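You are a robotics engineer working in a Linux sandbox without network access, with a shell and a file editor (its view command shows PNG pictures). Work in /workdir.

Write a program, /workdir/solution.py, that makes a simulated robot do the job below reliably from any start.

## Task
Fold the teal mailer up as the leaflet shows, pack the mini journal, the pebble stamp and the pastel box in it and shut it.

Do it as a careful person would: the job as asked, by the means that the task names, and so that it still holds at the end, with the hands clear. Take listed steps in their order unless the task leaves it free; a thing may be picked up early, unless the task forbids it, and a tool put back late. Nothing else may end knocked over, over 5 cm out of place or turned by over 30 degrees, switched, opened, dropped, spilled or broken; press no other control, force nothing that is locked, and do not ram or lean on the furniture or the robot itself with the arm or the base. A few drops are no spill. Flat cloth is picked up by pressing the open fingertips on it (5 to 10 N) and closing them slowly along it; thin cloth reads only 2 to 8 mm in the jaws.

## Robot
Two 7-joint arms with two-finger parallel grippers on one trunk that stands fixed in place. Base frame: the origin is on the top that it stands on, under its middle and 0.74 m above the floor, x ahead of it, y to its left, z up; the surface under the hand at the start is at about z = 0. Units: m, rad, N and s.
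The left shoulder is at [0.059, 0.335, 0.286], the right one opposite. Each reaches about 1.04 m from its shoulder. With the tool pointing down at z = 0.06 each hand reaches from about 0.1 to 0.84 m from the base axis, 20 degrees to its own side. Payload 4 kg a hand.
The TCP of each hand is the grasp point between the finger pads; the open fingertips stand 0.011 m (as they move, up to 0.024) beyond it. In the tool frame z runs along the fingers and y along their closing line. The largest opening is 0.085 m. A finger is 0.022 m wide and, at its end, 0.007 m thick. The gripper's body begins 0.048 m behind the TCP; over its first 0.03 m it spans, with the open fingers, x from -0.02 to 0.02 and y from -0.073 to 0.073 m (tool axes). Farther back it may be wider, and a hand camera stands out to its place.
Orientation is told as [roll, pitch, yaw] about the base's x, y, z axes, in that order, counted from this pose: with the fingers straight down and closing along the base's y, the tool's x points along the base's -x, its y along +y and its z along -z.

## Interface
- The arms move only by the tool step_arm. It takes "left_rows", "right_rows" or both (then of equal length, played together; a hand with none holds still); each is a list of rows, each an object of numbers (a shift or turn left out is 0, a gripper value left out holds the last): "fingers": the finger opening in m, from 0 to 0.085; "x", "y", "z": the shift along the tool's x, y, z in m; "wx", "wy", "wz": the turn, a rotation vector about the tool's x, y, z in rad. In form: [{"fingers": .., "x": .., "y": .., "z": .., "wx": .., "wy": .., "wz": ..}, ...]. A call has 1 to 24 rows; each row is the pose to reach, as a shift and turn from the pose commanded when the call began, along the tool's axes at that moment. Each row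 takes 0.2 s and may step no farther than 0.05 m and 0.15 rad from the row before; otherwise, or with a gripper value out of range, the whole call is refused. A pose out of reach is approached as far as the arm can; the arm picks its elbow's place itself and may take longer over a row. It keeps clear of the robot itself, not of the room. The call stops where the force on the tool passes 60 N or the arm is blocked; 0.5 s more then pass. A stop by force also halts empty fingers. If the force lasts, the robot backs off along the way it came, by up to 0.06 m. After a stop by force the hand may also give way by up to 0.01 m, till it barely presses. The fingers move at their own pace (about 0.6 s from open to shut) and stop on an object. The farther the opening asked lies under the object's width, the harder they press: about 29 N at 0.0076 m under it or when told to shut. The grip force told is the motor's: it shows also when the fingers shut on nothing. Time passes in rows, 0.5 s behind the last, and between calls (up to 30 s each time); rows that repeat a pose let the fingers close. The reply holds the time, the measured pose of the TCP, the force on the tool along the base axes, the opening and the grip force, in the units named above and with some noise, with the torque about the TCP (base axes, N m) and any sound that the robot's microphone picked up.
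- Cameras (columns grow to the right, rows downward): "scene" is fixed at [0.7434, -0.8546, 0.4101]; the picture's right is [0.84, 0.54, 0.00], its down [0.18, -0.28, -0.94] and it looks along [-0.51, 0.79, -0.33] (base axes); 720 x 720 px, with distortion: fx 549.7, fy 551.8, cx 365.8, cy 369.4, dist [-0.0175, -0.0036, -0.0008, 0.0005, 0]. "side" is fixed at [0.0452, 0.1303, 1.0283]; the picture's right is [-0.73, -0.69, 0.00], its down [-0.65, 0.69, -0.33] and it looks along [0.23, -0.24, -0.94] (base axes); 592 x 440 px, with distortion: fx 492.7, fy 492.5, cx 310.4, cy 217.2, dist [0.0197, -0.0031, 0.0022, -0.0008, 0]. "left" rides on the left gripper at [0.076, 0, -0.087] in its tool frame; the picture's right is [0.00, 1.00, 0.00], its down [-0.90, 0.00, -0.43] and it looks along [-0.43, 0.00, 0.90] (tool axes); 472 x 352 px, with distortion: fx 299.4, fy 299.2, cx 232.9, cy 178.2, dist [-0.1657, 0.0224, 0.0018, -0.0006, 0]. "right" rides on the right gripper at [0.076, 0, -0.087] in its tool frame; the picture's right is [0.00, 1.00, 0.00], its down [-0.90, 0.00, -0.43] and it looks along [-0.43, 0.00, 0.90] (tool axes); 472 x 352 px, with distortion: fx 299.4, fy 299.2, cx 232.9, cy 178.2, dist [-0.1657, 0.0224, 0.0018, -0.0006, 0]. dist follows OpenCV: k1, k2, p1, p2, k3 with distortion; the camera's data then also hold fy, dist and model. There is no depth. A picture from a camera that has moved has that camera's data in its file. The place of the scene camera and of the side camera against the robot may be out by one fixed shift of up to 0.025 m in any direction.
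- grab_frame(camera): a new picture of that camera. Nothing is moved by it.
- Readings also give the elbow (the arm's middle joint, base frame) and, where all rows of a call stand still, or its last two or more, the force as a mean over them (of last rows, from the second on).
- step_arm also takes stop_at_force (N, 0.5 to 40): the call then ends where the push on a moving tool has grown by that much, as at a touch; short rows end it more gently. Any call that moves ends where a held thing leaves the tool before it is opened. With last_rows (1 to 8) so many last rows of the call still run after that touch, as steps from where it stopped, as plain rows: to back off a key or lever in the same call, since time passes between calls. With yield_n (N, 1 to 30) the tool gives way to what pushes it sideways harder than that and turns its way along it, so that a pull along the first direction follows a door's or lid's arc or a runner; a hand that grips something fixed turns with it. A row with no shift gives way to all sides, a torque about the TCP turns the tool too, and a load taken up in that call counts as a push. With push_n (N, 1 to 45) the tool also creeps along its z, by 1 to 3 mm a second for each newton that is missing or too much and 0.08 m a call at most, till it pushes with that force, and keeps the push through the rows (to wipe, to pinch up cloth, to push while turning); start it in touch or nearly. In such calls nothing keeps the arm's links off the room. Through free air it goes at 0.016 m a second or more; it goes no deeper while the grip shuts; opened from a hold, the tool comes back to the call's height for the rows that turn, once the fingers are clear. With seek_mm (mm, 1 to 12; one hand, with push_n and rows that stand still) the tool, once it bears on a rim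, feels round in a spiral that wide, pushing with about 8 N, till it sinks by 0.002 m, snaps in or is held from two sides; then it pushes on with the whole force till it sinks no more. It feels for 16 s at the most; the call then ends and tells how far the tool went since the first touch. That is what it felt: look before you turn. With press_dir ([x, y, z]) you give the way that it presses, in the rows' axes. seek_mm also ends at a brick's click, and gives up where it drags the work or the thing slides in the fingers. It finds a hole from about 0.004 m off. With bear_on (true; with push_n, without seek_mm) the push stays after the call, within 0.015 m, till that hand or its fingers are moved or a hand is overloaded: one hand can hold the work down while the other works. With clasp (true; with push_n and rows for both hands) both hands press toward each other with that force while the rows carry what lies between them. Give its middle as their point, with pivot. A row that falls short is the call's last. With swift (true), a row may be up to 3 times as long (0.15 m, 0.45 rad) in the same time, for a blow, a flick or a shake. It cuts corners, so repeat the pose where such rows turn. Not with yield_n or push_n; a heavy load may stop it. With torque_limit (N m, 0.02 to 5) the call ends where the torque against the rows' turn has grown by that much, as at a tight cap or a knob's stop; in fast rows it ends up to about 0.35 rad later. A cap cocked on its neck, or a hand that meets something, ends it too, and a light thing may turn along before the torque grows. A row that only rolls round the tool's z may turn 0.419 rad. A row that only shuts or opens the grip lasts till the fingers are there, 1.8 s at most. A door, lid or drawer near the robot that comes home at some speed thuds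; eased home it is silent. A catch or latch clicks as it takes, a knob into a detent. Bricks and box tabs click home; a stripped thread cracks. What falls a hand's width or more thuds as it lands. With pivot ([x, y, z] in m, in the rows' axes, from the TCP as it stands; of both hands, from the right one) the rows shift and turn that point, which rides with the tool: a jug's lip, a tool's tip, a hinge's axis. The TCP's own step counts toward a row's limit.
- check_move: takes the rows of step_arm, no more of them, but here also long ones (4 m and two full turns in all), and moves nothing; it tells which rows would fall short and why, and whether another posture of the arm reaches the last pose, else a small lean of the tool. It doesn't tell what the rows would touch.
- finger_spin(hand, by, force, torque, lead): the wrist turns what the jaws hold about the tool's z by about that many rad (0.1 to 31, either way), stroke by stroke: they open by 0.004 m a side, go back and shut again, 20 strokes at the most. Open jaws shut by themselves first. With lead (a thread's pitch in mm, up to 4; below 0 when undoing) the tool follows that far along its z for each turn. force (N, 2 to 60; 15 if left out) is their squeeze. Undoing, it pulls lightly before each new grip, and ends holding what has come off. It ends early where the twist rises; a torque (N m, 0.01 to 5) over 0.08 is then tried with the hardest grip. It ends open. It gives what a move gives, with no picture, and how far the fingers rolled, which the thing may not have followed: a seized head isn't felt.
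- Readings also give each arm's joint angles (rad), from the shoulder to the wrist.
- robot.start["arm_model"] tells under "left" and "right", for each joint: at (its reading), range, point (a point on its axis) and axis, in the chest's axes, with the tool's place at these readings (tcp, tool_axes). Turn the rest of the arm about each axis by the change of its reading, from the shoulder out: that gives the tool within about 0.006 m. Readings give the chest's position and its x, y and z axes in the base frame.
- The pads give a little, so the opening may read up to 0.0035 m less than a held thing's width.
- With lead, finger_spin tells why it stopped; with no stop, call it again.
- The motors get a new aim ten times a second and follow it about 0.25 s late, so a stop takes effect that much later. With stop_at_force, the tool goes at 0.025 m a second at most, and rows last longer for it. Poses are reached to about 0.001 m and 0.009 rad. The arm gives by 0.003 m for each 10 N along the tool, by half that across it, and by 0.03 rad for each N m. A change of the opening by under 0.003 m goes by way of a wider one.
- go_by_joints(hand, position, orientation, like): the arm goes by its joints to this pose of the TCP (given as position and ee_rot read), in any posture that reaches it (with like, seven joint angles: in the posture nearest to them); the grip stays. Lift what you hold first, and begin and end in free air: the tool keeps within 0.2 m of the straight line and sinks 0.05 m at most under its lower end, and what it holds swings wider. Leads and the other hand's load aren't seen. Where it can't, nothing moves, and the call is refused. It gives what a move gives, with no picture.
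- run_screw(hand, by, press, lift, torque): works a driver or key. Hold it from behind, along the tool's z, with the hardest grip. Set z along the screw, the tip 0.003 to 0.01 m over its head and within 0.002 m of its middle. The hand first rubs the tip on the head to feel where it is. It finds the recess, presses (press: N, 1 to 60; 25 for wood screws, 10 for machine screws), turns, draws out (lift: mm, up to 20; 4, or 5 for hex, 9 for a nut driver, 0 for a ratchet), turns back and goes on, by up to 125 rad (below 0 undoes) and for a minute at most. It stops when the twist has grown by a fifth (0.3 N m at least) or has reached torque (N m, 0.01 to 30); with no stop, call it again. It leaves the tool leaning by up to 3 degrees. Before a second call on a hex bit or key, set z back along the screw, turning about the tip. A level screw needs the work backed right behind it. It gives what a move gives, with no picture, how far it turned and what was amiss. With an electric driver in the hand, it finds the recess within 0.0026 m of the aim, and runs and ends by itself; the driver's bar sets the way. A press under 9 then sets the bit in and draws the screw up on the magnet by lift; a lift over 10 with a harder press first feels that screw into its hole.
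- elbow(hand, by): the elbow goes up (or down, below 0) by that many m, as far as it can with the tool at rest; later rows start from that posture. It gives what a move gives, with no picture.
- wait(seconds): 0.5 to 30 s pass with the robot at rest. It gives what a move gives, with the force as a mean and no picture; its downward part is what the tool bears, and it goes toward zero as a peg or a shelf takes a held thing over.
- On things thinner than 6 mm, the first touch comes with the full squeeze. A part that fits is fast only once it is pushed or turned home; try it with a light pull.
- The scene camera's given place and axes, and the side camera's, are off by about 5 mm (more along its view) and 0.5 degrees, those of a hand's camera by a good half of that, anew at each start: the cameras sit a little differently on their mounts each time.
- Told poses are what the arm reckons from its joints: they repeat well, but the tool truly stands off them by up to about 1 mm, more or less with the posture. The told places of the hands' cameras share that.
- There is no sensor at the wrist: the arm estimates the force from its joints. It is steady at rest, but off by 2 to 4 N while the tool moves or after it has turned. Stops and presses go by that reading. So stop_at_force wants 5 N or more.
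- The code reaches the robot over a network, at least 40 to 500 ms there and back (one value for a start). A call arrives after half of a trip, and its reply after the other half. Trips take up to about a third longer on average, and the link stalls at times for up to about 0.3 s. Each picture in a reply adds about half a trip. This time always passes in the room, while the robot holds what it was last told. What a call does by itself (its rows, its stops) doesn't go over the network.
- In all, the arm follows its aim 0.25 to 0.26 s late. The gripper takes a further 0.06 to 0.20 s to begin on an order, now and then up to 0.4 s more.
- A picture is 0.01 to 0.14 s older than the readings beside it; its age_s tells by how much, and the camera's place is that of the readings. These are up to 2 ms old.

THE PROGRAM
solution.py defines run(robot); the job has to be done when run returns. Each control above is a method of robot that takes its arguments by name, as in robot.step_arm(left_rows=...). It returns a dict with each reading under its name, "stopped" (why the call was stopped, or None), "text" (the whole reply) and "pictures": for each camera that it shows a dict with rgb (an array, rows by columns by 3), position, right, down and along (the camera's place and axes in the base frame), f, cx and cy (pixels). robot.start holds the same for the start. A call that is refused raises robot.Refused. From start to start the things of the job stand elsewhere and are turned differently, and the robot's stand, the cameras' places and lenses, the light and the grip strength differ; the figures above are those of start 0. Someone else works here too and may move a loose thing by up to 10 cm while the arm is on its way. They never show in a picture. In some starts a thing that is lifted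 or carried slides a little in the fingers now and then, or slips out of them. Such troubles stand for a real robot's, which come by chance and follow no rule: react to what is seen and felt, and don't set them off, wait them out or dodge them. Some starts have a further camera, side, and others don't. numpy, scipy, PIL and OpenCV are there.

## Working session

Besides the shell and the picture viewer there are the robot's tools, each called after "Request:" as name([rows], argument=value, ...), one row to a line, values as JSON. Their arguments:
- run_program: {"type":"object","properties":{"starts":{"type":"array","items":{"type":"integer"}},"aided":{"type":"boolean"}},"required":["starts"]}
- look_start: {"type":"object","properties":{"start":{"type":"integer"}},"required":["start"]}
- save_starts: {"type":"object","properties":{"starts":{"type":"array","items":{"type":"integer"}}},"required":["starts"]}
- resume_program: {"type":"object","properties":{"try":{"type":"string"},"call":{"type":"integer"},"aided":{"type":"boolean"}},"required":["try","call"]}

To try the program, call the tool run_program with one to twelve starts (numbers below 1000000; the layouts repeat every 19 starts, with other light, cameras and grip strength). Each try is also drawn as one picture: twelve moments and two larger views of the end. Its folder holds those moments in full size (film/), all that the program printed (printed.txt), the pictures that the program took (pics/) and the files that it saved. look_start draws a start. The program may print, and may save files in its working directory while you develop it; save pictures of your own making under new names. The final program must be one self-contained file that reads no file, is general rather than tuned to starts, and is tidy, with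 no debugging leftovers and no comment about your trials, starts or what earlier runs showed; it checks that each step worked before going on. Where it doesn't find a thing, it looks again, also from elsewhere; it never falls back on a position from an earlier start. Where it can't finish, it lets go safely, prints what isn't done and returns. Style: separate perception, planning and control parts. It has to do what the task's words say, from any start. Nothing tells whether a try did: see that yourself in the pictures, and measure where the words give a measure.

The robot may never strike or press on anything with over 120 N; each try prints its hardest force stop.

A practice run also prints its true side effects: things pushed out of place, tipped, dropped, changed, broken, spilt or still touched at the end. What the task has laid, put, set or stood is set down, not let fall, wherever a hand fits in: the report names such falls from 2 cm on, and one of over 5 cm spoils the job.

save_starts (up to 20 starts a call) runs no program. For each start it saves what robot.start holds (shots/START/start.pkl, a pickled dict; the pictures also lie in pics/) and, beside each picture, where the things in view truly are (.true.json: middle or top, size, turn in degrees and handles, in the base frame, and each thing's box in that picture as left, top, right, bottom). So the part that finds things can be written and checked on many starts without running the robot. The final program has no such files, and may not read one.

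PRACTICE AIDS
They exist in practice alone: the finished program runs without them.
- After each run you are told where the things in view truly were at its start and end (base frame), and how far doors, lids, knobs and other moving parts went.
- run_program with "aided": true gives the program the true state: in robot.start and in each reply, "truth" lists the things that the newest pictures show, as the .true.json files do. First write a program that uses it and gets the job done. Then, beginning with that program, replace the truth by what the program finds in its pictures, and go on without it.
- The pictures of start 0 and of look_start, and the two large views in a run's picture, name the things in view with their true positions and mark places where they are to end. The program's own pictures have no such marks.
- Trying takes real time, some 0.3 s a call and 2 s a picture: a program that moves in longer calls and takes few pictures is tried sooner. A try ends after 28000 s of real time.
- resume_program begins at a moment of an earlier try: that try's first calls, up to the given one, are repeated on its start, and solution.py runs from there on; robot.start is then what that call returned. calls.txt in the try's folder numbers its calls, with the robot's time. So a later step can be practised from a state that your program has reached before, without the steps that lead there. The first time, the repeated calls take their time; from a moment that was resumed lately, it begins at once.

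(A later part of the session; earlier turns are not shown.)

View /workdir/tmp/a.png

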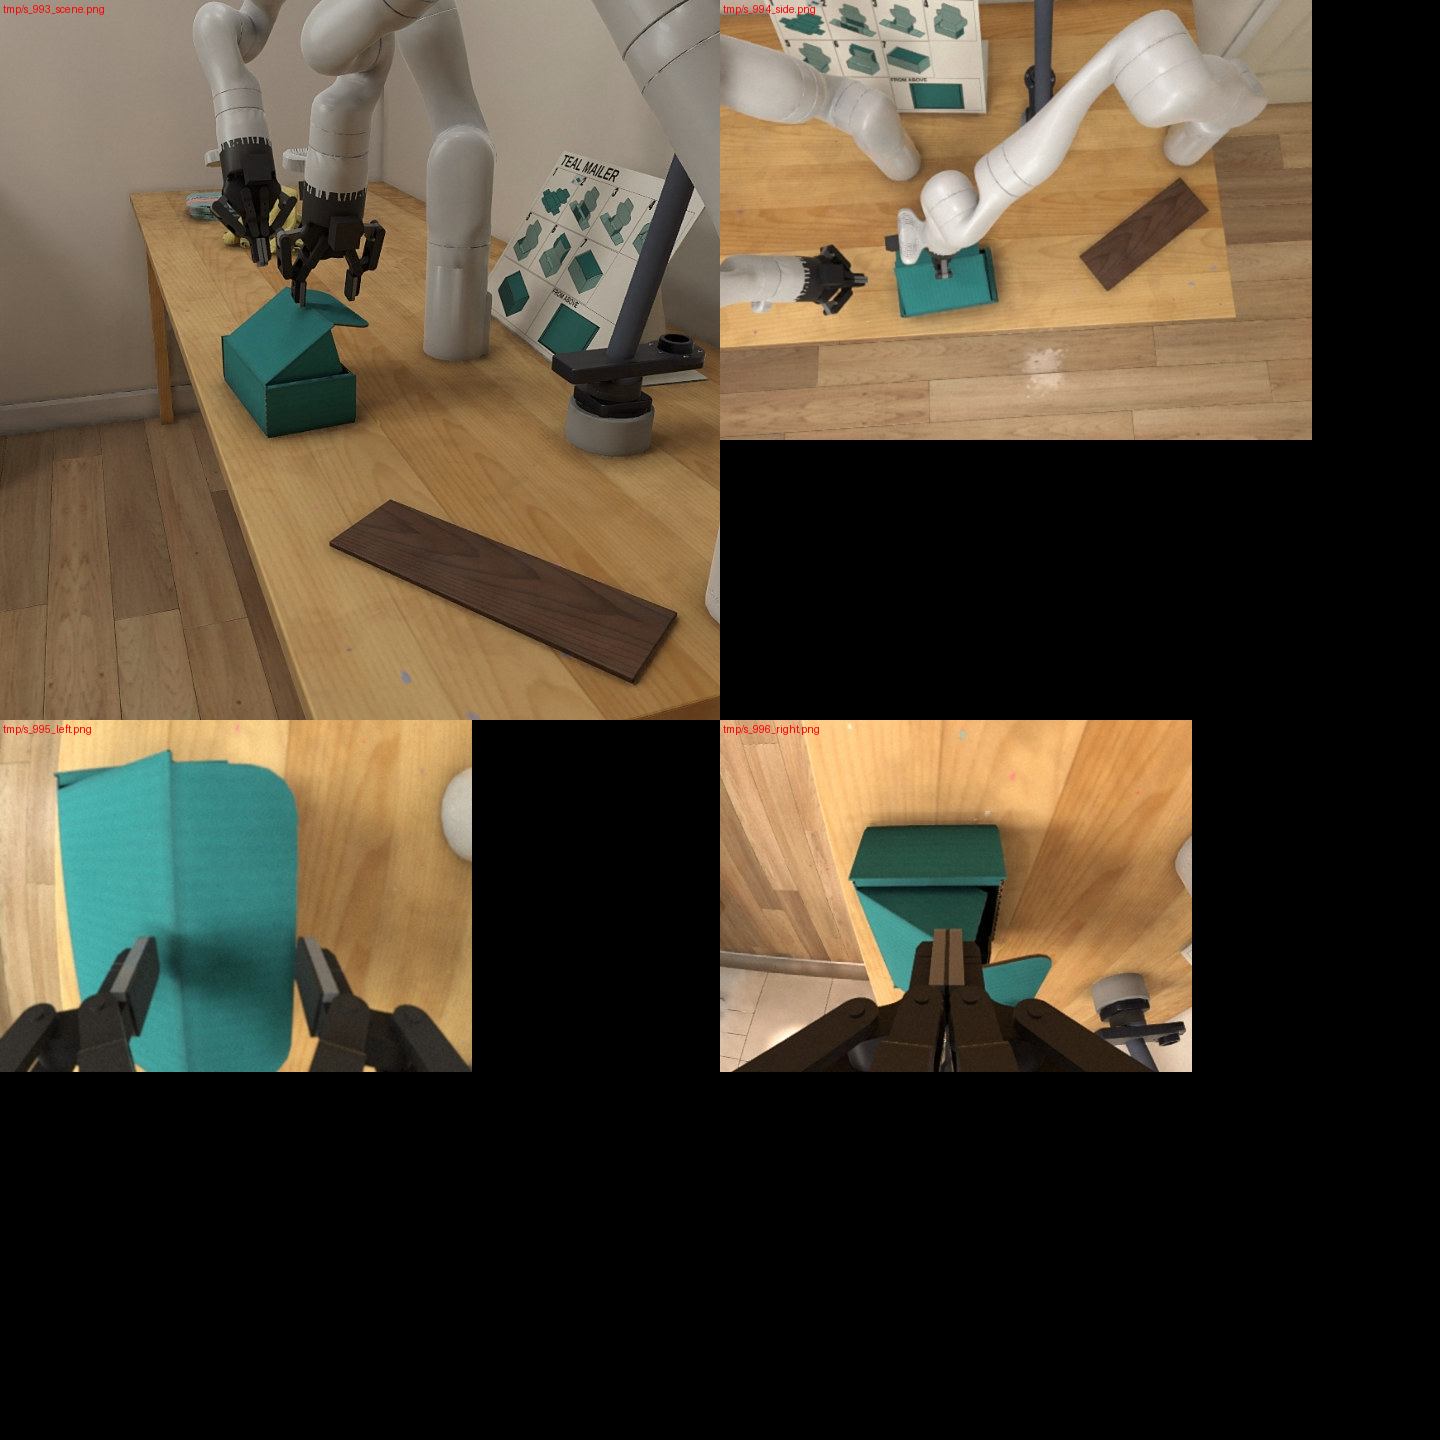

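```bash
cd /workdir; cat src/d_strokes.py
```

```text
# ======================================================================
# Planning: the strokes, in the mailer frame
# ======================================================================

HOLD_FORCE = 36.0
CREASE_FORCE = 38.0
CREASE_DWELL = 9.0
SLOW = 8.0


@dataclass
class Key:
    """A pose on a stroke.

    `pace` is the length of the rows that lead to it. With `feel` a touch on the way there ends the stroke.
    With `push` the hand goes toward it only till it presses with that force.
    """
    tcp: np.ndarray
    tool: np.ndarray
    opening: float = 0.0
    pace: float = 0.02
    dwell: float = 0.0
    feel: bool = False
    push: float = 0.0
    mark: str = None

    def placed(self, place):
        origin, axes = frame_of(place)
        return replace(self, tcp=origin + axes @ self.tcp, tool=axes @ self.tool)


@dataclass
class Step:
    """One fold: ways to hold the card down, ways to make the stroke, and the angles it leaves.

    The first of these angles may fall short by `shortfall`; `mishap` gives the angles of a fold gone wrong,
    and `sound` is heard when it succeeds. With `in_line` the stroke pushes hard along X and would turn
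    the card unless it is held in line with that push.
    """
    name: str
    holds: list
    strokes: list
    leaves: dict
    shortfall: float = 22.0
    workers: tuple = HANDS
    in_line: bool = False
    mishap: dict = None
    sound: str = ""


def key(point, tool, opening=0.0, contact=(0, 0), pace=20.0, **more):
    """The pose that puts a place on the fingertips (`contact`, along the tool's x and y) at a point."""
    tcp = np.asarray(point, float) - tool @ [*contact, fingertip_lead(opening)]
    return Key(tcp * MM, tool, opening * MM, pace * MM, **more)


def variants(stroke, *fixed, **choices):
    return [stroke(*fixed, **dict(zip(choices, values))) for values in itertools.product(*choices.values())]


def way_out(keys, stop):
    """Keys that lead out of a stroke from where it stopped: backward, unless its work lies behind it."""
    offsets = np.array([np.append(k.tcp - stop.tcp, k.opening - stop.opening) for k in keys])
    passed = np.argmin(norm(offsets[:-1]) + norm(offsets[1:]) - norm(np.diff(offsets, axis=0))) + 1
    way = keys[passed + 1:] if any(k.dwell >= 1 for k in keys[:passed]) else keys[:passed][::-1]
    return [Key(k.tcp, k.tool, k.opening, SLOW * MM) for k in way if not k.push]


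def lower_side(axis):
    return -np.sign(round(axis[2], 3))


def hold(spot, toward, tilt, height=CARD, depth=28.0):
    """Press the shut fingers on the card. They lean only along their stiff direction."""
    tool = lean(heading(toward), tilt) @ upright(heading(toward))
    contact = (FINGER_HALF_WIDTH * lower_side(tool[:, 0]), 0)
    point = np.append(spot, height)
    return [key(point - 90 * tool[:, 2], tool, 0, contact), key(point + 6 * Z, tool, 0, contact),
            key(point - 7 * Z, tool, 0, contact, 5), key(point - depth * Z, tool, 0, contact, push=HOLD_FORCE)]


def side_wall_holds():
    return [hold((15, 112 * s), 90 * s, 25, WALL - 3, 17) for s in SIDES]


def pinch(point, tool):
    """Come down over an upright panel and shut the fingers on it."""
    point = np.asarray(point, float)
    return [key(point - 70 * tool[:, 2], tool, 60), key(point, tool, 60), key(point, tool, 0, dwell=0.8)]


def take_handle(crease, outward, splay, along, sway, flip):
    """Pinch a raised panel on a crease across X. The jaws draw it upright from `splay` mm farther out."""
    def at(out, z, opening, **more):
        return key([crease + out * outward, along, z], lean(Y, sway) @ upright(Y * flip), opening, **more)

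    return [at(13, 95, 80), at(13, 30, 80), at(2 + splay, 30, 25, pace=5), at(0, 30, 0, pace=4, dwell=0.8)]


def drop_handle(keys):
    return [replace(keys[-2], dwell=0.6), keys[1], keys[0]]


def square_front_wall(sway, flip):
    """Pinch the front wall upright, since folding its ears has pushed it outward."""
    keys = take_handle(HALF_DEPTH, 1, 0, 0, sway, flip)
    return keys + [replace(keys[-1], dwell=3)] + drop_handle(keys)


def square_back_wall(side, tilt):
    """Pull the back wall upright by one of its ears."""
    keys = pinch([-22, (EAR_CREASE + CARD / 2) * side, 25], lean(X, tilt) @ upright(X))
    pivot, turn = np.array([-HALF_DEPTH, 0, CARD / 2]) * MM, lean(X, 13)
    pulled = Key(pivot + turn @ (keys[-1].tcp - pivot), turn @ keys[-1].tool, pace=3 * MM, dwell=3)
    return keys + [pulled, replace(pulled, opening=keys[0].opening, dwell=0.6), keys[0]]


def handles(folds):
    """Ways to take hold of the mailer in order to slide it."""
    for name, crease, outward in (("front wall", HALF_DEPTH, 1), ("tuck flap", -HALF_DEPTH - WALL - LID, -1)):
        if folds.get(name, 0) > 35:
            splay = 20 if folds[name] < 70 else 0
            return variants(take_handle, crease, outward, splay, along=(40, -40), sway=(0, -20, 20), flip=(1, -1))
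    return []


def pinch_side_wall(side, tilt):
    return pinch([22, (SIDE_CREASE - WALL_TOP / 2) * side, 38], lean(X, tilt) @ upright(X))


class Edge:
    """Poses of the side of the shut fingers against a panel whose crease lies `crease` mm out."""

    def __init__(self, outward, crease, along, sway, flip):
        self.outward, self.crease, self.along, self.sway, self.flip = outward, crease, along, sway, flip

    def at(self, out, z, tilt=0.0, **more):
        across = np.cross(Z, self.outward)
        tool = lean(self.outward, tilt) @ lean(across, self.sway) @ upright(self.outward * self.flip)
        contact = (-FINGER_HALF_WIDTH * self.flip, FINGER_THICKNESS * lower_side(tool[:, 1]))
        return key(self.outward * (self.crease + out) + across * self.along + Z * z, tool, 0, contact, **more)

    def bend(self, radius, angle, tilt=0.0, **more):
        out, z = polar(radius, angle) + polar(CARD / 2, angle - 90)
        return self.at(out, CARD / 2 + z, tilt, **more)

    def prise(self, length, bite=11.0, rise=55.0):
        """Push against the edge of a flat panel, aiming `bite` mm beyond it, and lift it by friction."""
        keys = [self.at(length + 7, 40), self.at(length + 7, 4), self.at(length + 6, -2, pace=SLOW),
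                self.at(length - bite, -3.5, pace=SLOW, mark="in")]
        for angle in np.linspace(0, rise, 9)[1:]:
            out, z = polar(length - bite, angle) + polar(CARD, angle - 90)
            keys.append(self.at(out, CARD / 2 + z))
        keys[-1].mark = "lift"
        return keys

    def overbend(self, depth, tilt):
        """Bend a raised wall nearly flat, pressing down to a height of `depth`, and let the crease set."""
        return ([self.bend(52, angle, tilt) for angle in (85, 100, 115, 128, 140)]
                + [self.at(-44, 20, tilt, pace=SLOW), self.at(-45, depth, tilt, push=CREASE_FORCE, dwell=CREASE_DWELL)]
                + [self.bend(53, angle, tilt) for angle in (145, 125, 100)])


def prise_flap(outward, crease, length, along, sway, flip):
    """Lift a flat panel and bend it enough to stay half up."""
    edge = Edge(outward, crease, along, sway, flip)
    return (edge.prise(length) + [edge.bend(length - 11, angle) for angle in (68, 85, 100)]
            + [edge.bend(length - 11, 110, dwell=1), edge.at(10, length - 4), edge.at(length, length),
               edge.at(length, 85)])


def prise_front_wall(along, sway, flip):
    """This wall is stiff enough to slip off the fingers, so a first, short lift makes room for them under its edge."""
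    keys = Edge(X, HALF_DEPTH, along, sway, flip).prise(WALL, 15, 35)
    return keys + [replace(keys[-1], dwell=0.8, mark=None)] + prise_flap(X, HALF_DEPTH, WALL, along, sway, flip)


def crease_front_wall(along, sway, tilt, flip):
    edge = Edge(X, HALF_DEPTH, along, sway, flip)
    way_in = [edge.at(65, 90, tilt), edge.at(62, 30, tilt), edge.at(22, 42, tilt)]
    return way_in + edge.overbend(12, tilt) + [edge.at(25, 52, tilt), edge.at(50, 90, tilt)]


def raise_back_wall(along, sway, flip):
    """Pinch the tuck flap and pull the lid and the back wall up by it."""
    def at(out, z, opening=0, tilt=0, **more):
        tool = lean(X, tilt) @ lean(Y, sway) @ upright(Y * flip)
        return key([-HALF_DEPTH - out, along, z], tool, opening, **more)

    def arc(angle, opening=0, tilt=0, stretch=0, up=28.5, **more):
        out, z = polar(WALL + LID + stretch, angle) + polar(up, 90 + tilt)
        return at(out, z + CARD / 2, opening, tilt, **more)

    return ([at(186, 75, 80), at(186, 30, 80), at(175, 30, 25, pace=5), arc(0, dwell=0.6, mark="pinch")]
            + [arc(angle, stretch=min(5, angle / 10)) for angle in np.arange(12.5, 100, 12.5)]
            + [arc(100, stretch=5, dwell=5, mark="up"), arc(85, stretch=2), arc(70), arc(55, tilt=10),
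               arc(40, tilt=25, mark="re"), arc(45, 60, dwell=0.5), arc(45, 60, up=80)])


def crease_back_wall(along, sway, tilt):
    """Push the lid upright from behind and overbend the back wall; the holding hand bends the lid back.

    The hand comes down far out, where the gripper's body can't catch on the tuck flap's edge.
    """
    edge = Edge(-X, HALF_DEPTH, along, sway, 1)
    way_in = [(206, 100, 0), (203, 10, 6), (110, 12, 12), (45, 28, tilt), (23, 45, tilt)]
    retreat = [(23, 40, tilt), (63, 20, tilt), (155, 20, 0), (165, 100, 0)]
    return [edge.at(*pose) for pose in way_in] + edge.overbend(2, tilt) + [edge.at(*pose) for pose in retreat]


def fold_ear(end, side):
    """Sweep an ear inwards from far out, since overbending its wall has splayed it.

    At a back ear the hand also has to lean clear of the lid's wing.
    """
    wide, sway = (25, 0) if end > 0 else (42, 7)

    def at(x, y, z, tilt, sway=0, **more):
        return key([x * end, y * side, z], lean(X, sway) @ lean(Y * side, tilt) @ upright(X), **more)

    def bend(angle, radius=38, tilt=25, sway=sway, **more):
        normal = polar(1, angle)
        standoff = CARD / 2 + np.abs(normal) @ [FINGER_HALF_WIDTH, FINGER_THICKNESS + 1]
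        x, y = [HALF_DEPTH + CARD / 2, EAR_CREASE] + polar(radius, angle + 90) + standoff * normal
        return at(x, y, 13, tilt, sway, **more)

    return [at(122, 195, 75, wide), at(122, 130, 13, wide), at(92, 134, 13, wide), bend(0, 44, wide, 0, mark="b"),
            bend(30, 44, wide, 0), bend(60, 38, (wide + 25) / 2), bend(90), bend(120), bend(138),
            bend(156, dwell=CREASE_DWELL, mark="over"), bend(120), at(24, 110, 13, 25, sway), at(24, 135, 13, 25, sway),
            at(20, 160, 70, 25)]


def prise_inner_wall(side, along, sway):
    edge = Edge(Y * side, SIDE_CREASE + WALL + WALL_TOP / 2, -along * side, sway, 1)
    return (edge.prise(INNER_WALL + WALL_TOP / 2) + [edge.bend(52, 68, 5), edge.bend(52, 88, 15)]
            + [edge.bend(52, 106, 25, dwell=4, mark="over"), edge.at(13, 58, 20), edge.at(60, 56, 10), edge.at(60, 85, 10)])


def raise_outer_wall(side, sway):
    """Pinch the inner wall and pull the outer wall up by it."""
    tool = lean(X, sway) @ upright(X)

    def at(y, z, opening, **more):
        return key([0, y * side, z], tool, opening, **more)

    def arc(angle, opening=0, **more):
        out, z = polar(WALL, angle) + polar(WALL_TOP, (angle + 90) / 2)
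        return at(SIDE_CREASE + out, z + 29.5, opening, **more)

    return ([at(184, 80, 80), at(184, 26, 80), at(168, 34, 25, pace=5), arc(0, dwell=0.6, mark="pinch")]
            + [arc(angle) for angle in range(15, 90, 15)]
            + [arc(93, dwell=4, mark="up"), arc(75), arc(60), arc(60, 50), at(135, 135, 50)])


def iron_wall_top(side):
    """Lay the inner wall over the ears and press the narrow wall top flat, which would otherwise not bend."""
    edge = Edge(Y * side, SIDE_CREASE, 0, 0, 1)
    return [edge.at(95, 125), edge.at(85, 72), edge.at(45, 80), edge.at(10, 90), edge.at(-14, 88),
            edge.at(-17, 70, pace=SLOW), edge.at(-27, 58, pace=4), edge.at(-28, 42, push=34, dwell=CREASE_DWELL), edge.at(-20, 75, pace=SLOW),
            edge.at(10, 95), edge.at(70, 110)]


def roll_inner_wall(side, sway):
    """One finger rolls the inner wall over the ears; then the jaws squeeze the double wall till its tabs click."""
    def at(y, z, tilt, opening, finger, **more):
        tool = lean(Y * side, tilt) @ lean(X, sway) @ upright(X)
        return key([0, y * side, z], tool, opening, (0, finger * np.sign(tool[1, 1] * side) * opening / 2), **more)

    return [at(195, 90, 30, 50, 1), at(150, 38, 35, 55, 1), at(118, 48, 32, 55, 1), at(98, 52, 28, 50, 1),
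            at(98, 50, 12, 44, 1), at(99, 46, 0, 37, 1), at(99, 12, 0, 31, 1, pace=SLOW, dwell=0.4, mark="j"),
            at(99, 14, 0, 20, 1), at(95, 18, 0, 3, 0, pace=1, dwell=1, mark="shut"), at(95, 10, 0, 7, 0, pace=2, dwell=0.6, mark="k"),
            at(95, 6, 0, 10, 0, pace=2, dwell=1, mark="l"), at(95, 6, 0, 14, 0, dwell=0.6, mark="m"),
            at(95, 10, 0, 40, 0, dwell=0.6), at(95, 80, 0, 40, 0), at(93, 80, 0, 0, 0, dwell=0.6, mark="free"), at(93, 70, 0, 0, 0),
            at(93, 44, 0, 0, 0, push=30, dwell=4), at(93, 70, 0, 0, 0, pace=SLOW), at(100, 110, 0, 0, 0)]


def fold_wing(side, flip):
    """Push the wing forward until the lid stands, then slide the jaws over the lid and the wing."""
    tool = lean(Y * side, 45) @ upright(Y * side * flip)

    def at(back, front, y, z, **more):
        return key([(back + front) / 2, y * side, z], tool, front - back, **more)

    return [at(-140, -140, 195, 125), at(-135, -135, 120, 86), at(-90, -90, 120, 104), at(-52, -52, 118, 116),
            at(-48, -38, 108, 122, mark="c"), at(-90, -38, 102, 124, mark="d"), at(-90, -36, 74, 124, mark="e"), at(-66, -34, 70, 124),
            at(-60, -33, 56, 124, mark="g"), at(-59, -39, 55, 124, dwell=CREASE_DWELL, mark="over"), at(-66, -22, 66, 124),
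            at(-78, -20, 90, 126), at(-78, -20, 140, 160)]


def on_tuck(lid, tuck, along, off=0.0):
    """X and Z of a point `along` the tuck flap and `off` its outside, at the given lid and flap angles."""
    hinge = np.array([-HALF_DEPTH - CARD / 2, WALL + CARD / 2])
    return hinge + polar(LID, 90 - lid) + polar(along, 90 - lid - tuck) + polar(off, 180 - lid - tuck)


def fold_tuck(along, sway, flip):
    """Pinch the tuck flap and fold it forward, which also leans the lid back out of the way."""
    def at(x, z, tilt, opening, **more):
        return key([x, along, z], lean(X, tilt) @ lean(Y, sway) @ upright(Y * flip), opening, **more)

    return ([at(-68, 250, 0, 80), at(-68, 205, 0, 80), at(*on_tuck(-5, 5, 30), 0, 0, pace=5, dwell=0.6, mark="pinch")]
            + [at(*on_tuck(-70 * t, 105 * t, 30), 35 * t, 0) for t in (0.25, 0.5, 0.75)]
            + [at(*on_tuck(-70, 105, 30), 35, 0, dwell=5, mark="over"), at(*on_tuck(-55, 80, 30), 25, 0),
               at(*on_tuck(-38, 58, 30), 20, 0, mark="bent"), at(*on_tuck(-38, 58, 30), 20, 50, dwell=0.4), at(*on_tuck(-38, 58, 80), 20, 50)])


def shut_lid(along, sway, flip):
    """One finger curls the tuck flap in behind the front wall; the other presses the lid home."""
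    def at(x, z, tilt, opening, finger, **more):
        tool = lean(X, tilt) @ lean(Y, sway) @ upright(Y * flip)
        return key([x, along, z], tool, opening, (0, finger * np.sign(tool[0, 1]) * opening / 2), **more)

    curl = ((-35, 58, 0, 0), (-15, 58, 0, 0), (0, 60, 0, 20), (20, 64, 0, 55), (40, 74, 5, 68), (52, 88, 12, 68), (57, 100, 16, 65), (61, 109, 18, 60),
            (66, 109, 20, 58), (71, 107, 20, 58))
    return ([at(-185, 230, 0, 0, 0), at(-175, 160, 0, 0, 0)]
            + [at(*on_tuck(lid, tuck, 36, CARD / 2), tilt, opening, 1, mark=f"L{lid}" if lid > 30 or lid == -15 else None) for lid, tuck, tilt, opening in curl]
            + [at(-3, 76, 10, 70, -1, mark="down"), at(10, 69, 0, 70, -1), at(25, 61, 0, 60, -1, dwell=CREASE_DWELL, mark="press"),
               at(25, 130, 0, 60, -1)])


def folding_steps():
    both, sways = (1, -1), (0, -15, 15)

    def holds(spots, towards, tilts):
        return variants(hold, tilt=tilts, toward=towards, spot=spots)

    def between_walls(y, towards):
        return [hold([0, y] - polar(11 + 0.9 * tilt, toward), toward, tilt) for toward in towards for tilt in (12, 25)]

    beside = [hold((-25, 150 * s), toward * s, tilt) for s in SIDES for toward in (60, 90) for tilt in (10, 25)]
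    steps = [
        Step("prise the front wall", holds([(-28, -55), (-28, 55), (-28, 0)], (90, 270, 135, 225, 180), (15, 30)),
             variants(prise_front_wall, along=(35, -35, 70, -70), sway=sways, flip=both),
             {"front wall": 52}, in_line=True),
        Step("prise the tuck flap", holds([(-140, -45), (-140, 45), (-140, 0)], (-90, 90, -45, 45, 0), (15, 30)),
             variants(prise_flap, -X, HALF_DEPTH + WALL + LID, TUCK, along=(30, -30, 48, -48), sway=sways, flip=both),
             {"tuck flap": 52}, in_line=True),
        Step("raise the back wall", holds([(20, -60), (20, 60)], (-90, -45, 0, 45, 90), (18,)),
             variants(raise_back_wall, along=(30, -30), sway=sways, flip=both), {"back wall": 46, "tuck flap": 21}, 15),
        Step("crease the back wall", holds([(24, -55), (24, 55)], (0,), (22,)),
             variants(crease_back_wall, along=(45, -45), sway=sways, tilt=(20,)),
             {"back wall": 90, "lid": -34, "tuck flap": 17, "left back ear": -44, "right back ear": -44}, 7,
             mishap={"back wall": 34, "lid": 80, "tuck flap": -35, "left back ear": 0, "right back ear": 0}),
        Step("crease the front wall", beside,
             variants(crease_front_wall, along=(35, -35), sway=sways, tilt=(0, 15), flip=both),
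             {"front wall": 91, "left front ear": -27, "right front ear": -27}, 7),
    ]
    floor = {s: between_walls(-55 * s, (-90 * s, -45 * s, 0)) for s in SIDES}
    for s, side in SIDES.items():
        for e, end in ((1, "front"), (-1, "back")):
            steps.append(Step(f"fold the {side} {end} ear", floor[s], [fold_ear(e, s)], {f"{side} {end} ear": 88}))
    steps.append(Step("square the back wall", None, variants(square_back_wall, side=SIDES, tilt=(0, 15)),
                      {"back wall": 88}, 8))
    for s, side in reversed(SIDES.items()):
        steps += [
            Step(f"prise the {side} inner wall", holds([(10, 128 * s)], towards=(-90 * s,), tilts=(14,)),
                 variants(prise_inner_wall, s, along=(0,), sway=sways), {f"{side} inner wall": 55}),
            Step(f"raise the {side} outer wall", floor[s], variants(raise_outer_wall, s, sway=(0, 12)),
                 {f"{side} outer wall": 50, f"{side} inner wall": 28}),
            Step(f"iron the {side} wall top", floor[s], [iron_wall_top(s)], {f"{side} wall top": 50}),
            Step(f"roll the {side} inner wall", floor[s], variants(roll_inner_wall, s, sway=(0, 12)),
                 {f"{side} outer wall": 90, f"{side} wall top": 90, f"{side} inner wall": 90},
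                 mishap={f"{side} outer wall": 50, f"{side} wall top": 48, f"{side} inner wall": 65}, sound="click"),
        ]
    steps.append(Step("square the front wall", None, variants(square_front_wall, sway=sways, flip=both),
                      {"front wall": 90}, 10))
    for s, side in SIDES.items():
        steps.append(Step(f"fold the {side} lid wing", holds([(-5, -14 * s)], towards=(0,), tilts=(0,)),
                          variants(fold_wing, s, flip=(1,)), {f"{side} lid wing": 92, "lid": -13}))
    steps.append(Step("fold the tuck flap", variants(pinch_side_wall, side=SIDES, tilt=(15,)),
                      variants(fold_tuck, along=(40, -40), sway=sways, flip=both), {"tuck flap": 57, "lid": -35}))
    return steps


def shutting_step():
    return Step("shut the lid", side_wall_holds(), variants(shut_lid, along=(0,), sway=(0, -15, 15), flip=(1, -1)),
                {"lid": 90, "tuck flap": 90}, 8)


GRIP_DEPTH = 10.0
PACKING_X = -4.0
ENTRY_X = 25.0
PACKING_HALF_LENGTH = 76.5
SET_DOWN_Y = 21.0
CARRY_HEIGHTS = (30.0, 82.0)


def on_thing(thing, tilt, foot, slack, spot=(0, 0), **more):
    """The jaws round a thing whose foot is at a height, `slack` wider than the thing, the camera towards X."""
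    return key([*spot, foot + thing.height - GRIP_DEPTH], lean(X, tilt) @ upright(X), thing.width + slack, **more)


def gripping(thing, tilt, foot, spot=(0, 0), **more):
    return replace(on_thing(thing, tilt, foot, 0, spot, **more), opening=(thing.width - 13) * MM)


def pick_up(thing, tilt, level):
    return [on_thing(thing, tilt, 90, WIDE_OPEN - thing.width), on_thing(thing, tilt, 70, 26),
            on_thing(thing, tilt, level + 2, 26, pace=5, feel=True), gripping(thing, tilt, level, dwell=1.0)]


def put_in(thing, tilt, spot):
    """Bring a thing in from the front, clear of the lid's wings, and lower it till it touches."""
    high = CARRY_HEIGHTS[1]
    return [gripping(thing, tilt, high, (ENTRY_X, spot[1])), gripping(thing, tilt, high - 6, spot, pace=SLOW),
            gripping(thing, tilt, 16, spot, pace=5, feel=True), gripping(thing, tilt, CARD - 6, spot, pace=2, feel=True)]


def packing_step(thing, y, hand, tilt):
    return Step(f"pack the {thing.name}", None, [put_in(thing, tilt, (PACKING_X, y))], {}, workers=(hand,))


def footprint(thing, place):
    """The lowest and the highest X and Y (mm) of a thing at a place in the mailer frame."""
    corners = to_world(place, thing.corners())[:, :2] / MM
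    return np.array([corners.min(0), corners.max(0)])


def set_down_y(packed, side):
    """Where to lower a thing: into the widest gap between those packed, but near the middle, where the hand fits."""
    spans = sorted(tuple(footprint(thing, place)[:, 1]) for thing, place in packed.items())
    gaps = np.r_[-PACKING_HALF_LENGTH, np.ravel(spans), PACKING_HALF_LENGTH].reshape(-1, 2)
    return np.clip(gaps[np.diff(gaps).argmax()].mean() + side * SET_DOWN_Y, -SET_DOWN_Y, SET_DOWN_Y)


def push_aside(thing, place, side):
    """Push a thing along the mailer's floor to its side, stopping short of where the lid's wing comes down."""
    def at(y, z, **more):
        return key([np.clip(place[0] / MM, -15, 15), y * side, z], upright(X), **more)

    behind = min(footprint(thing, place)[:, 1] * side) - FINGER_THICKNESS - 5
    crosswise = abs(np.cos(place[2])) > 0.7
    end = PACKING_HALF_LENGTH - (thing.length if crosswise else thing.width) - FINGER_THICKNESS
    return [at(0, 130), at(behind, 50), at(behind, 15, pace=3, feel=True), at(end, 15, pace=5, dwell=0.4),
            at(end - 6, 17, pace=SLOW), at(10, 50), at(0, 130)]


def pushing_step(thing, place, side, held):
    return Step(f"push the {thing.name} aside", side_wall_holds() if held else None, [push_aside(thing, place, side)], {})


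def overhang(thing, place):
    """How far (mm) a thing reaches beyond the packing space, toward where a wing of the lid comes down."""
    return np.abs(footprint(thing, place)[:, 1]).max() - PACKING_HALF_LENGTH


def draw_in(thing, place):
    """Press lightly on a thing that lies too far out and draw it back into the packing space."""
    side, top = np.sign(place[1]), CARD + thing.height

    def at(y, z, **more):
        return key([np.clip(place[0] / MM, -15, 15), y * side, z], lean(-Y * side, 10) @ upright(X), **more)

    start = abs(place[1]) / MM - thing.width / 4
    end = start - overhang(thing, place) - 2
    return [at(20, 130), at(start, 60), at(start, top + 5, pace=SLOW, mark="in"), at(start, top - 4, pace=2, dwell=0.4, mark="in"),
            at(end, top - 4, pace=2, dwell=0.4, mark="lift"), at(end, top + 10, pace=4), at(20, 130)]


def drawing_step(thing, place):
    return Step(f"draw the {thing.name} in", side_wall_holds(), [draw_in(thing, place)], {})


def lies_inside(place):
    return np.all(np.abs(place[:2]) < np.array([HALF_DEPTH, SIDE_CREASE]) * MM)


def lies_aside(thing, place, side):
    return side * place[1] / MM > PACKING_HALF_LENGTH - thing.width / 2 - 6
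```

```bash
cd /workdir; grep -n "shut the lid" runs/046_start1430/log.txt | head; n=$(grep -n "shut the lid" runs/046_start1430/log.txt | head -1 | cut -d: -f1); sed -n "$((n-3)),$((n+40))p" runs/046_start1430/log.txt | cut -c1-330; cat dev/rec.py
```

```text
293:## shut the lid  call 974 t1710 real 3649
305:Attempt 1 failed: couldn't shut the lid
306:## shut the lid  call 1011 t1783 real 3784
318:Attempt 2 failed: couldn't shut the lid
319:## shut the lid  call 1050 t1869 real 3925
331:Attempt 3 failed: couldn't shut the lid
332:## shut the lid  call 1089 t1953 real 4086
344:Attempt 4 failed: couldn't shut the lid
345:## shut the lid  call 1128 t2040 real 4237
357:Attempt 5 failed: couldn't shut the lid
   L
   find pastel box ['left', 'scene', 'side'] 0.86 [ 0.9 -0.7 -1.5]
     min 2 46 z3 yaw-1 tilt0; pas 0 -56 z3 yaw1 tilt0; peb -10 -6 z3 yaw-0 tilt0
## shut the lid  call 974 t1710 real 3649
   margin 26 left
   fit 0.04 [ 0.9 -0.2 -0.3] d0.6 | 
   H36/14
   fit 0.03 [ 1.3  0.2 -0.2] d0.6 | 
   fit 0.03 [ 1.7  0.7 -0.2] d0.6 tuck:111/48 | back=91 lid=53 tuck=48
   L
   L
   fit 0.02 [ 1.5  0.5 -0.4] d0.4 rlw:75/92 | 
   fit BAD 0.02 [ 1.5  0.5 -0.4] d0.4 rlw:75/92 | 
   fit 0.02 [ 1.5  0.5 -0.4] d0.4 llw:75/90 | 
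   VERDICT False 55 true 53.5
Attempt 1 failed: couldn't shut the lid
## shut the lid  call 1011 t1783 real 3784
   margin 30 left
   fit 0.02 [ 1.9 -0.5 -0.2] d0.5 llw:76/90 | 
   H37/15
   fit 0.01 [ 2.  -0.5 -0.1] d0.5 llw:76/90 | 
   fit 0.03 [ 1.2  0.5 -0.3] d0.6 llw:75/90 tuck:112/48 |  BOX 347 -222 -173.5
   L
   L
   fit 0.02 [ 1.4  0.1 -0.3] d0.4 rlw:74/92 llw:75/90 | 
   fit BAD 0.02 [ 1.4  0.1 -0.3] d0.4 rlw:74/92 llw:75/90 | 
   fit 0.02 [ 1.4  0.1 -0.3] d0.4 llw:75/90 | 
   VERDICT False 55 true 54.0
Attempt 2 failed: couldn't shut the lid
## shut the lid  call 1050 t1869 real 3925
   margin 30 left
   fit 0.02 [ 1.9 -0.8 -0. ] d0.5 llw:76/90 | 
   H38/15
   fit 0.01 [ 1.9 -0.9  0.1] d0.5 llw:76/90 | 
   fit 0.03 [ 1.9  0.4 -0.5] d0.6 llw:75/90 tuck:112/48 | 
   L
   L
   fit 0.02 [ 1.   0.3 -0.5] d0.4 rlw:74/92 llw:75/90 | 
   fit BAD 0.02 [ 1.   0.3 -0.5] d0.4 rlw:74/92 llw:75/90 | 
   fit 0.02 [ 1.   0.3 -0.4] d0.4 llw:75/90 | 
   VERDICT False 55 true 54.1
Attempt 3 failed: couldn't shut the lid
## shut the lid  call 1089 t1953 real 4086
   margin 30 left

# ---- dev only: record, compare with the truth
class Rec:
    f = None; k = 0; tag = 'survey'; batch = 0
    @classmethod
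    def new(c, tag):
        if c.f: c.f.close()
        c.tag = tag; c.f = open('rec%02d.pkl' % c.k, 'wb'); c.k += 1
def perr(a, b): d = a - b; return np.r_[(frame_of(b)[1].T @ (d * [1, 1, 0]))[:2] * 1000, np.degrees(wrap(d[2]))].round(1)
class Rig(Rig):
    def __init__(s, robot):
        super().__init__(Counter(robot)); s.T = Truth(s); s.aided = bool(robot.start.get('truth')); Rec.new('survey'); pickle.dump({k: s.robot.start[k] for k in ('arm_model', 'chest position')}, Rec.f)
    said = ''
    def note(s, reply):
        for l in reply['text'].split('\n'):
            if 'heard' in l: print('   ', l[:60])
            else: s.said += l + '\n'
        return super().note(reply)
    def picture(s, camera):
        r = s.robot.grab_frame(camera=camera); s.T.take(r); p = r['pictures'][camera]; w = s.job.world
        pickle.dump(dict(tag=Rec.tag, batch=Rec.batch, call=s.robot.n, camera=camera, pic={k: v for k, v in p.items() if k != 'rgb'}, jpg=cv2.imencode('.jpg', np.ascontiguousarray(p['rgb']), [cv2.IMWRITE_JPEG_QUALITY, 88, cv2.IMWRITE_JPEG_SAMPLING_FACTOR, cv2.IMWRITE_JPEG_SAMPLING_FACTOR_444])[1],
            q={h: s.joints(h) for h in HANDS}, w={h: s.opening(h) for h in HANDS}, place=s.T.place, folds=dict(s.T.folds), fresh=set(s.T.fresh), loaded=s.loaded, expected=dict(w.expected), belief=w.mailer and (w.mailer.place, w.mailer.folds), mount=s.job.eyes.mounts[camera].copy(), things={k: v for k, v in s.T.things.items() if not k.startswith('teal')}), Rec.f); Rec.f.flush()
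        return p
    def play(s, hand, keys):
        part = []; out = False
        for i, k in enumerate(keys):
            part.append(replace(k, mark=None))
            if k.mark in MARKS or k.push or i == len(keys) - 1:
                s.said = ''
                try: out = super().play(hand, part)
                finally:
                    ex = extra(s.said.replace('time:', '\ntime:')); part = []; s.said = ''
                    if k.mark in MARKS or ex or k.push or k.feel:
                        R = frame_of(s.job.world.mailer.place)[1] if s.job.world.mailer else np.eye(3); g = (R.T @ s.give(hand) * 1000).round().astype(int)
                        if k.push: print('   %s%.0f/%d' % ('P' if k.dwell else 'H', norm(s.force(hand)), g[2]), *(['-%.0f' % (norm(k.tcp - s.aim[hand].tcp) * 1000)] if k.dwell else []), *ex)
                        else: print('   .%s' % (k.mark or ''), 'give', g, 'w%.0f' % (s.opening(hand) * 1000), *(['z%.0f' % (s.pose(hand)[0][2] * 1000)] if k.feel else []), *ex)
                if out: break
        return out
MARKS = ('in', 'lift', 'shut')
class Hands(Hands):
    def release(s):
        if s.rig.aided: JOB.eyes.look(s.rig.loaded); print('    ', JOB.items())
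        super().release()
class Eyes(Eyes):
    def look(s, *c): Rec.batch += 1; s.rig.T.fresh = set() if not c else s.rig.T.fresh; return super().look(*c)
    def look_at(s, *a): v = super().look_at(*a); Rec.tag != 'survey' and print('   L' if v else '   NOVIEW'); return v
    def compare(s, tag):
        T = s.rig.T; m = s.world.mailer
        if not s.rig.aided:
            moved = norm((m.place - T.oldp) * [1, 1, .1]) > .005; T.oldp = m.place if moved else T.oldp
            return print('  ', tag, 'd%.1f' % (m.doubt * 1000), '|', 'BOX %.0f %.0f %.1f' % (*m.place[:2] * 1000, np.degrees(m.place[2])) if moved else '')
        print('  ', tag, perr(m.place, T.place), 'd%.1f' % (m.doubt * 1000), *['%s:%.0f/%.0f' % (short(k), m.folds[k], v) for k, v in T.folds.items() if k in T.fresh and abs(m.folds.get(k, 0) - v) > 10], '|', T.news())
    def refit(s, views, folds, changed=()):
        ok = super().refit(views, folds, changed); c = s.world.mailer.coverage(views); s.compare('fit%s %.2f' % ('' if ok else ' BAD', c[1] / (c[0] + 1e-9))); return ok
    def calibrate(s, views):
        ok = super().calibrate(views); print('calibrate', ok, len(views), s.rig.aided and perr(s.world.mailer.place, s.rig.T.place), {k[:2]: (v * 1000).round(1) for k, v in s.mounts.items()}); return ok
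    def shows_fold(s, step):
        ok = super().shows_fold(step); c, a = next(iter(step.leaves.items())); T = s.rig.T
        print('   VERDICT', ok, '%.0f' % s.world.mailer.folds[c], 'true', T.folds.get(c))
        if c in T.fresh and ok != (T.folds.get(c, 0) >= a - step.shortfall): print('   MISMATCH')
        return ok
_find_thing = find_thing
def find_thing(thing, views, *a):
    p = _find_thing(thing, views, *a); x = JOB.rig.T.things.get(thing.name if thing is not BOARD else 'narrow walnut board'); e = p
    if x and p is not None: e = perr(p, np.array([*x['centre'][:2], np.radians(x['yaw'])])); e[2] = (e[2] + 90) % 180 - 90
    print('   find', thing.name, [v.camera for v in views], '%.2f' % find_thing.score, e); return p
class Job(Job):
    def __init__(s, robot):
        global JOB
        JOB = s; robot = Counter(robot); robot.start['pictures'] = robot.start['pictures'] if 'scene' in robot.start['pictures'] else {'scene': 0}; super().__init__(robot); s.rig.job = s
    def head(s, tag): Rec.new(tag); print('## %s  call %d t%.0f real %.0f' % (tag, s.rig.robot.n, s.rig.reading['time'], time.time() - T0))
    def items(s):
        T = s.rig.T; out = []
        for t in CONTENTS:
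            x = T.things.get(t.name)
            if x: e = perr(np.array([*x['centre'][:2], np.radians(x['yaw'])]), T.place); out.append('%s %.0f %.0f z%.0f yaw%.0f tilt%s' % (t.name[:3], e[0], e[1], x['foot_top_z'][0] * 1000, e[2] % 180 - 90, x.get('tilt')))
        return '; '.join(out)
    def fold(s, steps):
        s.head(steps[0].name); super().fold(steps)
    def rate(s, step):
        m = super().rate(step); print('   margin %.0f' % (m[0] * 1000), m[2] and m[2].hand)
        if step.in_line and m[1]: print('   lever%.0f' % (abs(m[1].keys[-1].tcp[1] - m[2].keys[0].tcp[1]) * 1000))
        return m
    def slide_for(s, *a):
        p = s.world.mailer.place; print('   SLIDE from', p); super().slide_for(*a); print('   SLID to', s.world.mailer.place, 't%.0f' % s.rig.reading['time'])
    def pack(s, thing, side):
        s.head('pack ' + thing.name)
        try: super().pack(thing, side)
        finally: print('    ', s.items())
    def clear_wings(s, thing):
        s.head('clear ' + thing.name); s.check_inside(thing); print('   over%.1f' % overhang(thing, s.packed[thing]))
        if FORCE and thing is CONTENTS[FORCE % 2]: globals()['PACKING_HALF_LENGTH'] -= 6; s.stroke([drawing_step(thing, s.packed[thing])]); globals()['PACKING_HALF_LENGTH'] += 6
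        try: super().clear_wings(thing)
        finally: print('    ', s.items())
FORCE = int(np.random.default_rng().choice([1, 1, 2]))
_run = run
def run(robot):
    try: _run(robot); JOB.head('end'); JOB.eyes.look('scene'); JOB.rig.aided and print(JOB.rig.T.news(), JOB.items())
    except Exception: print(traceback.format_exc()[-900:])
```

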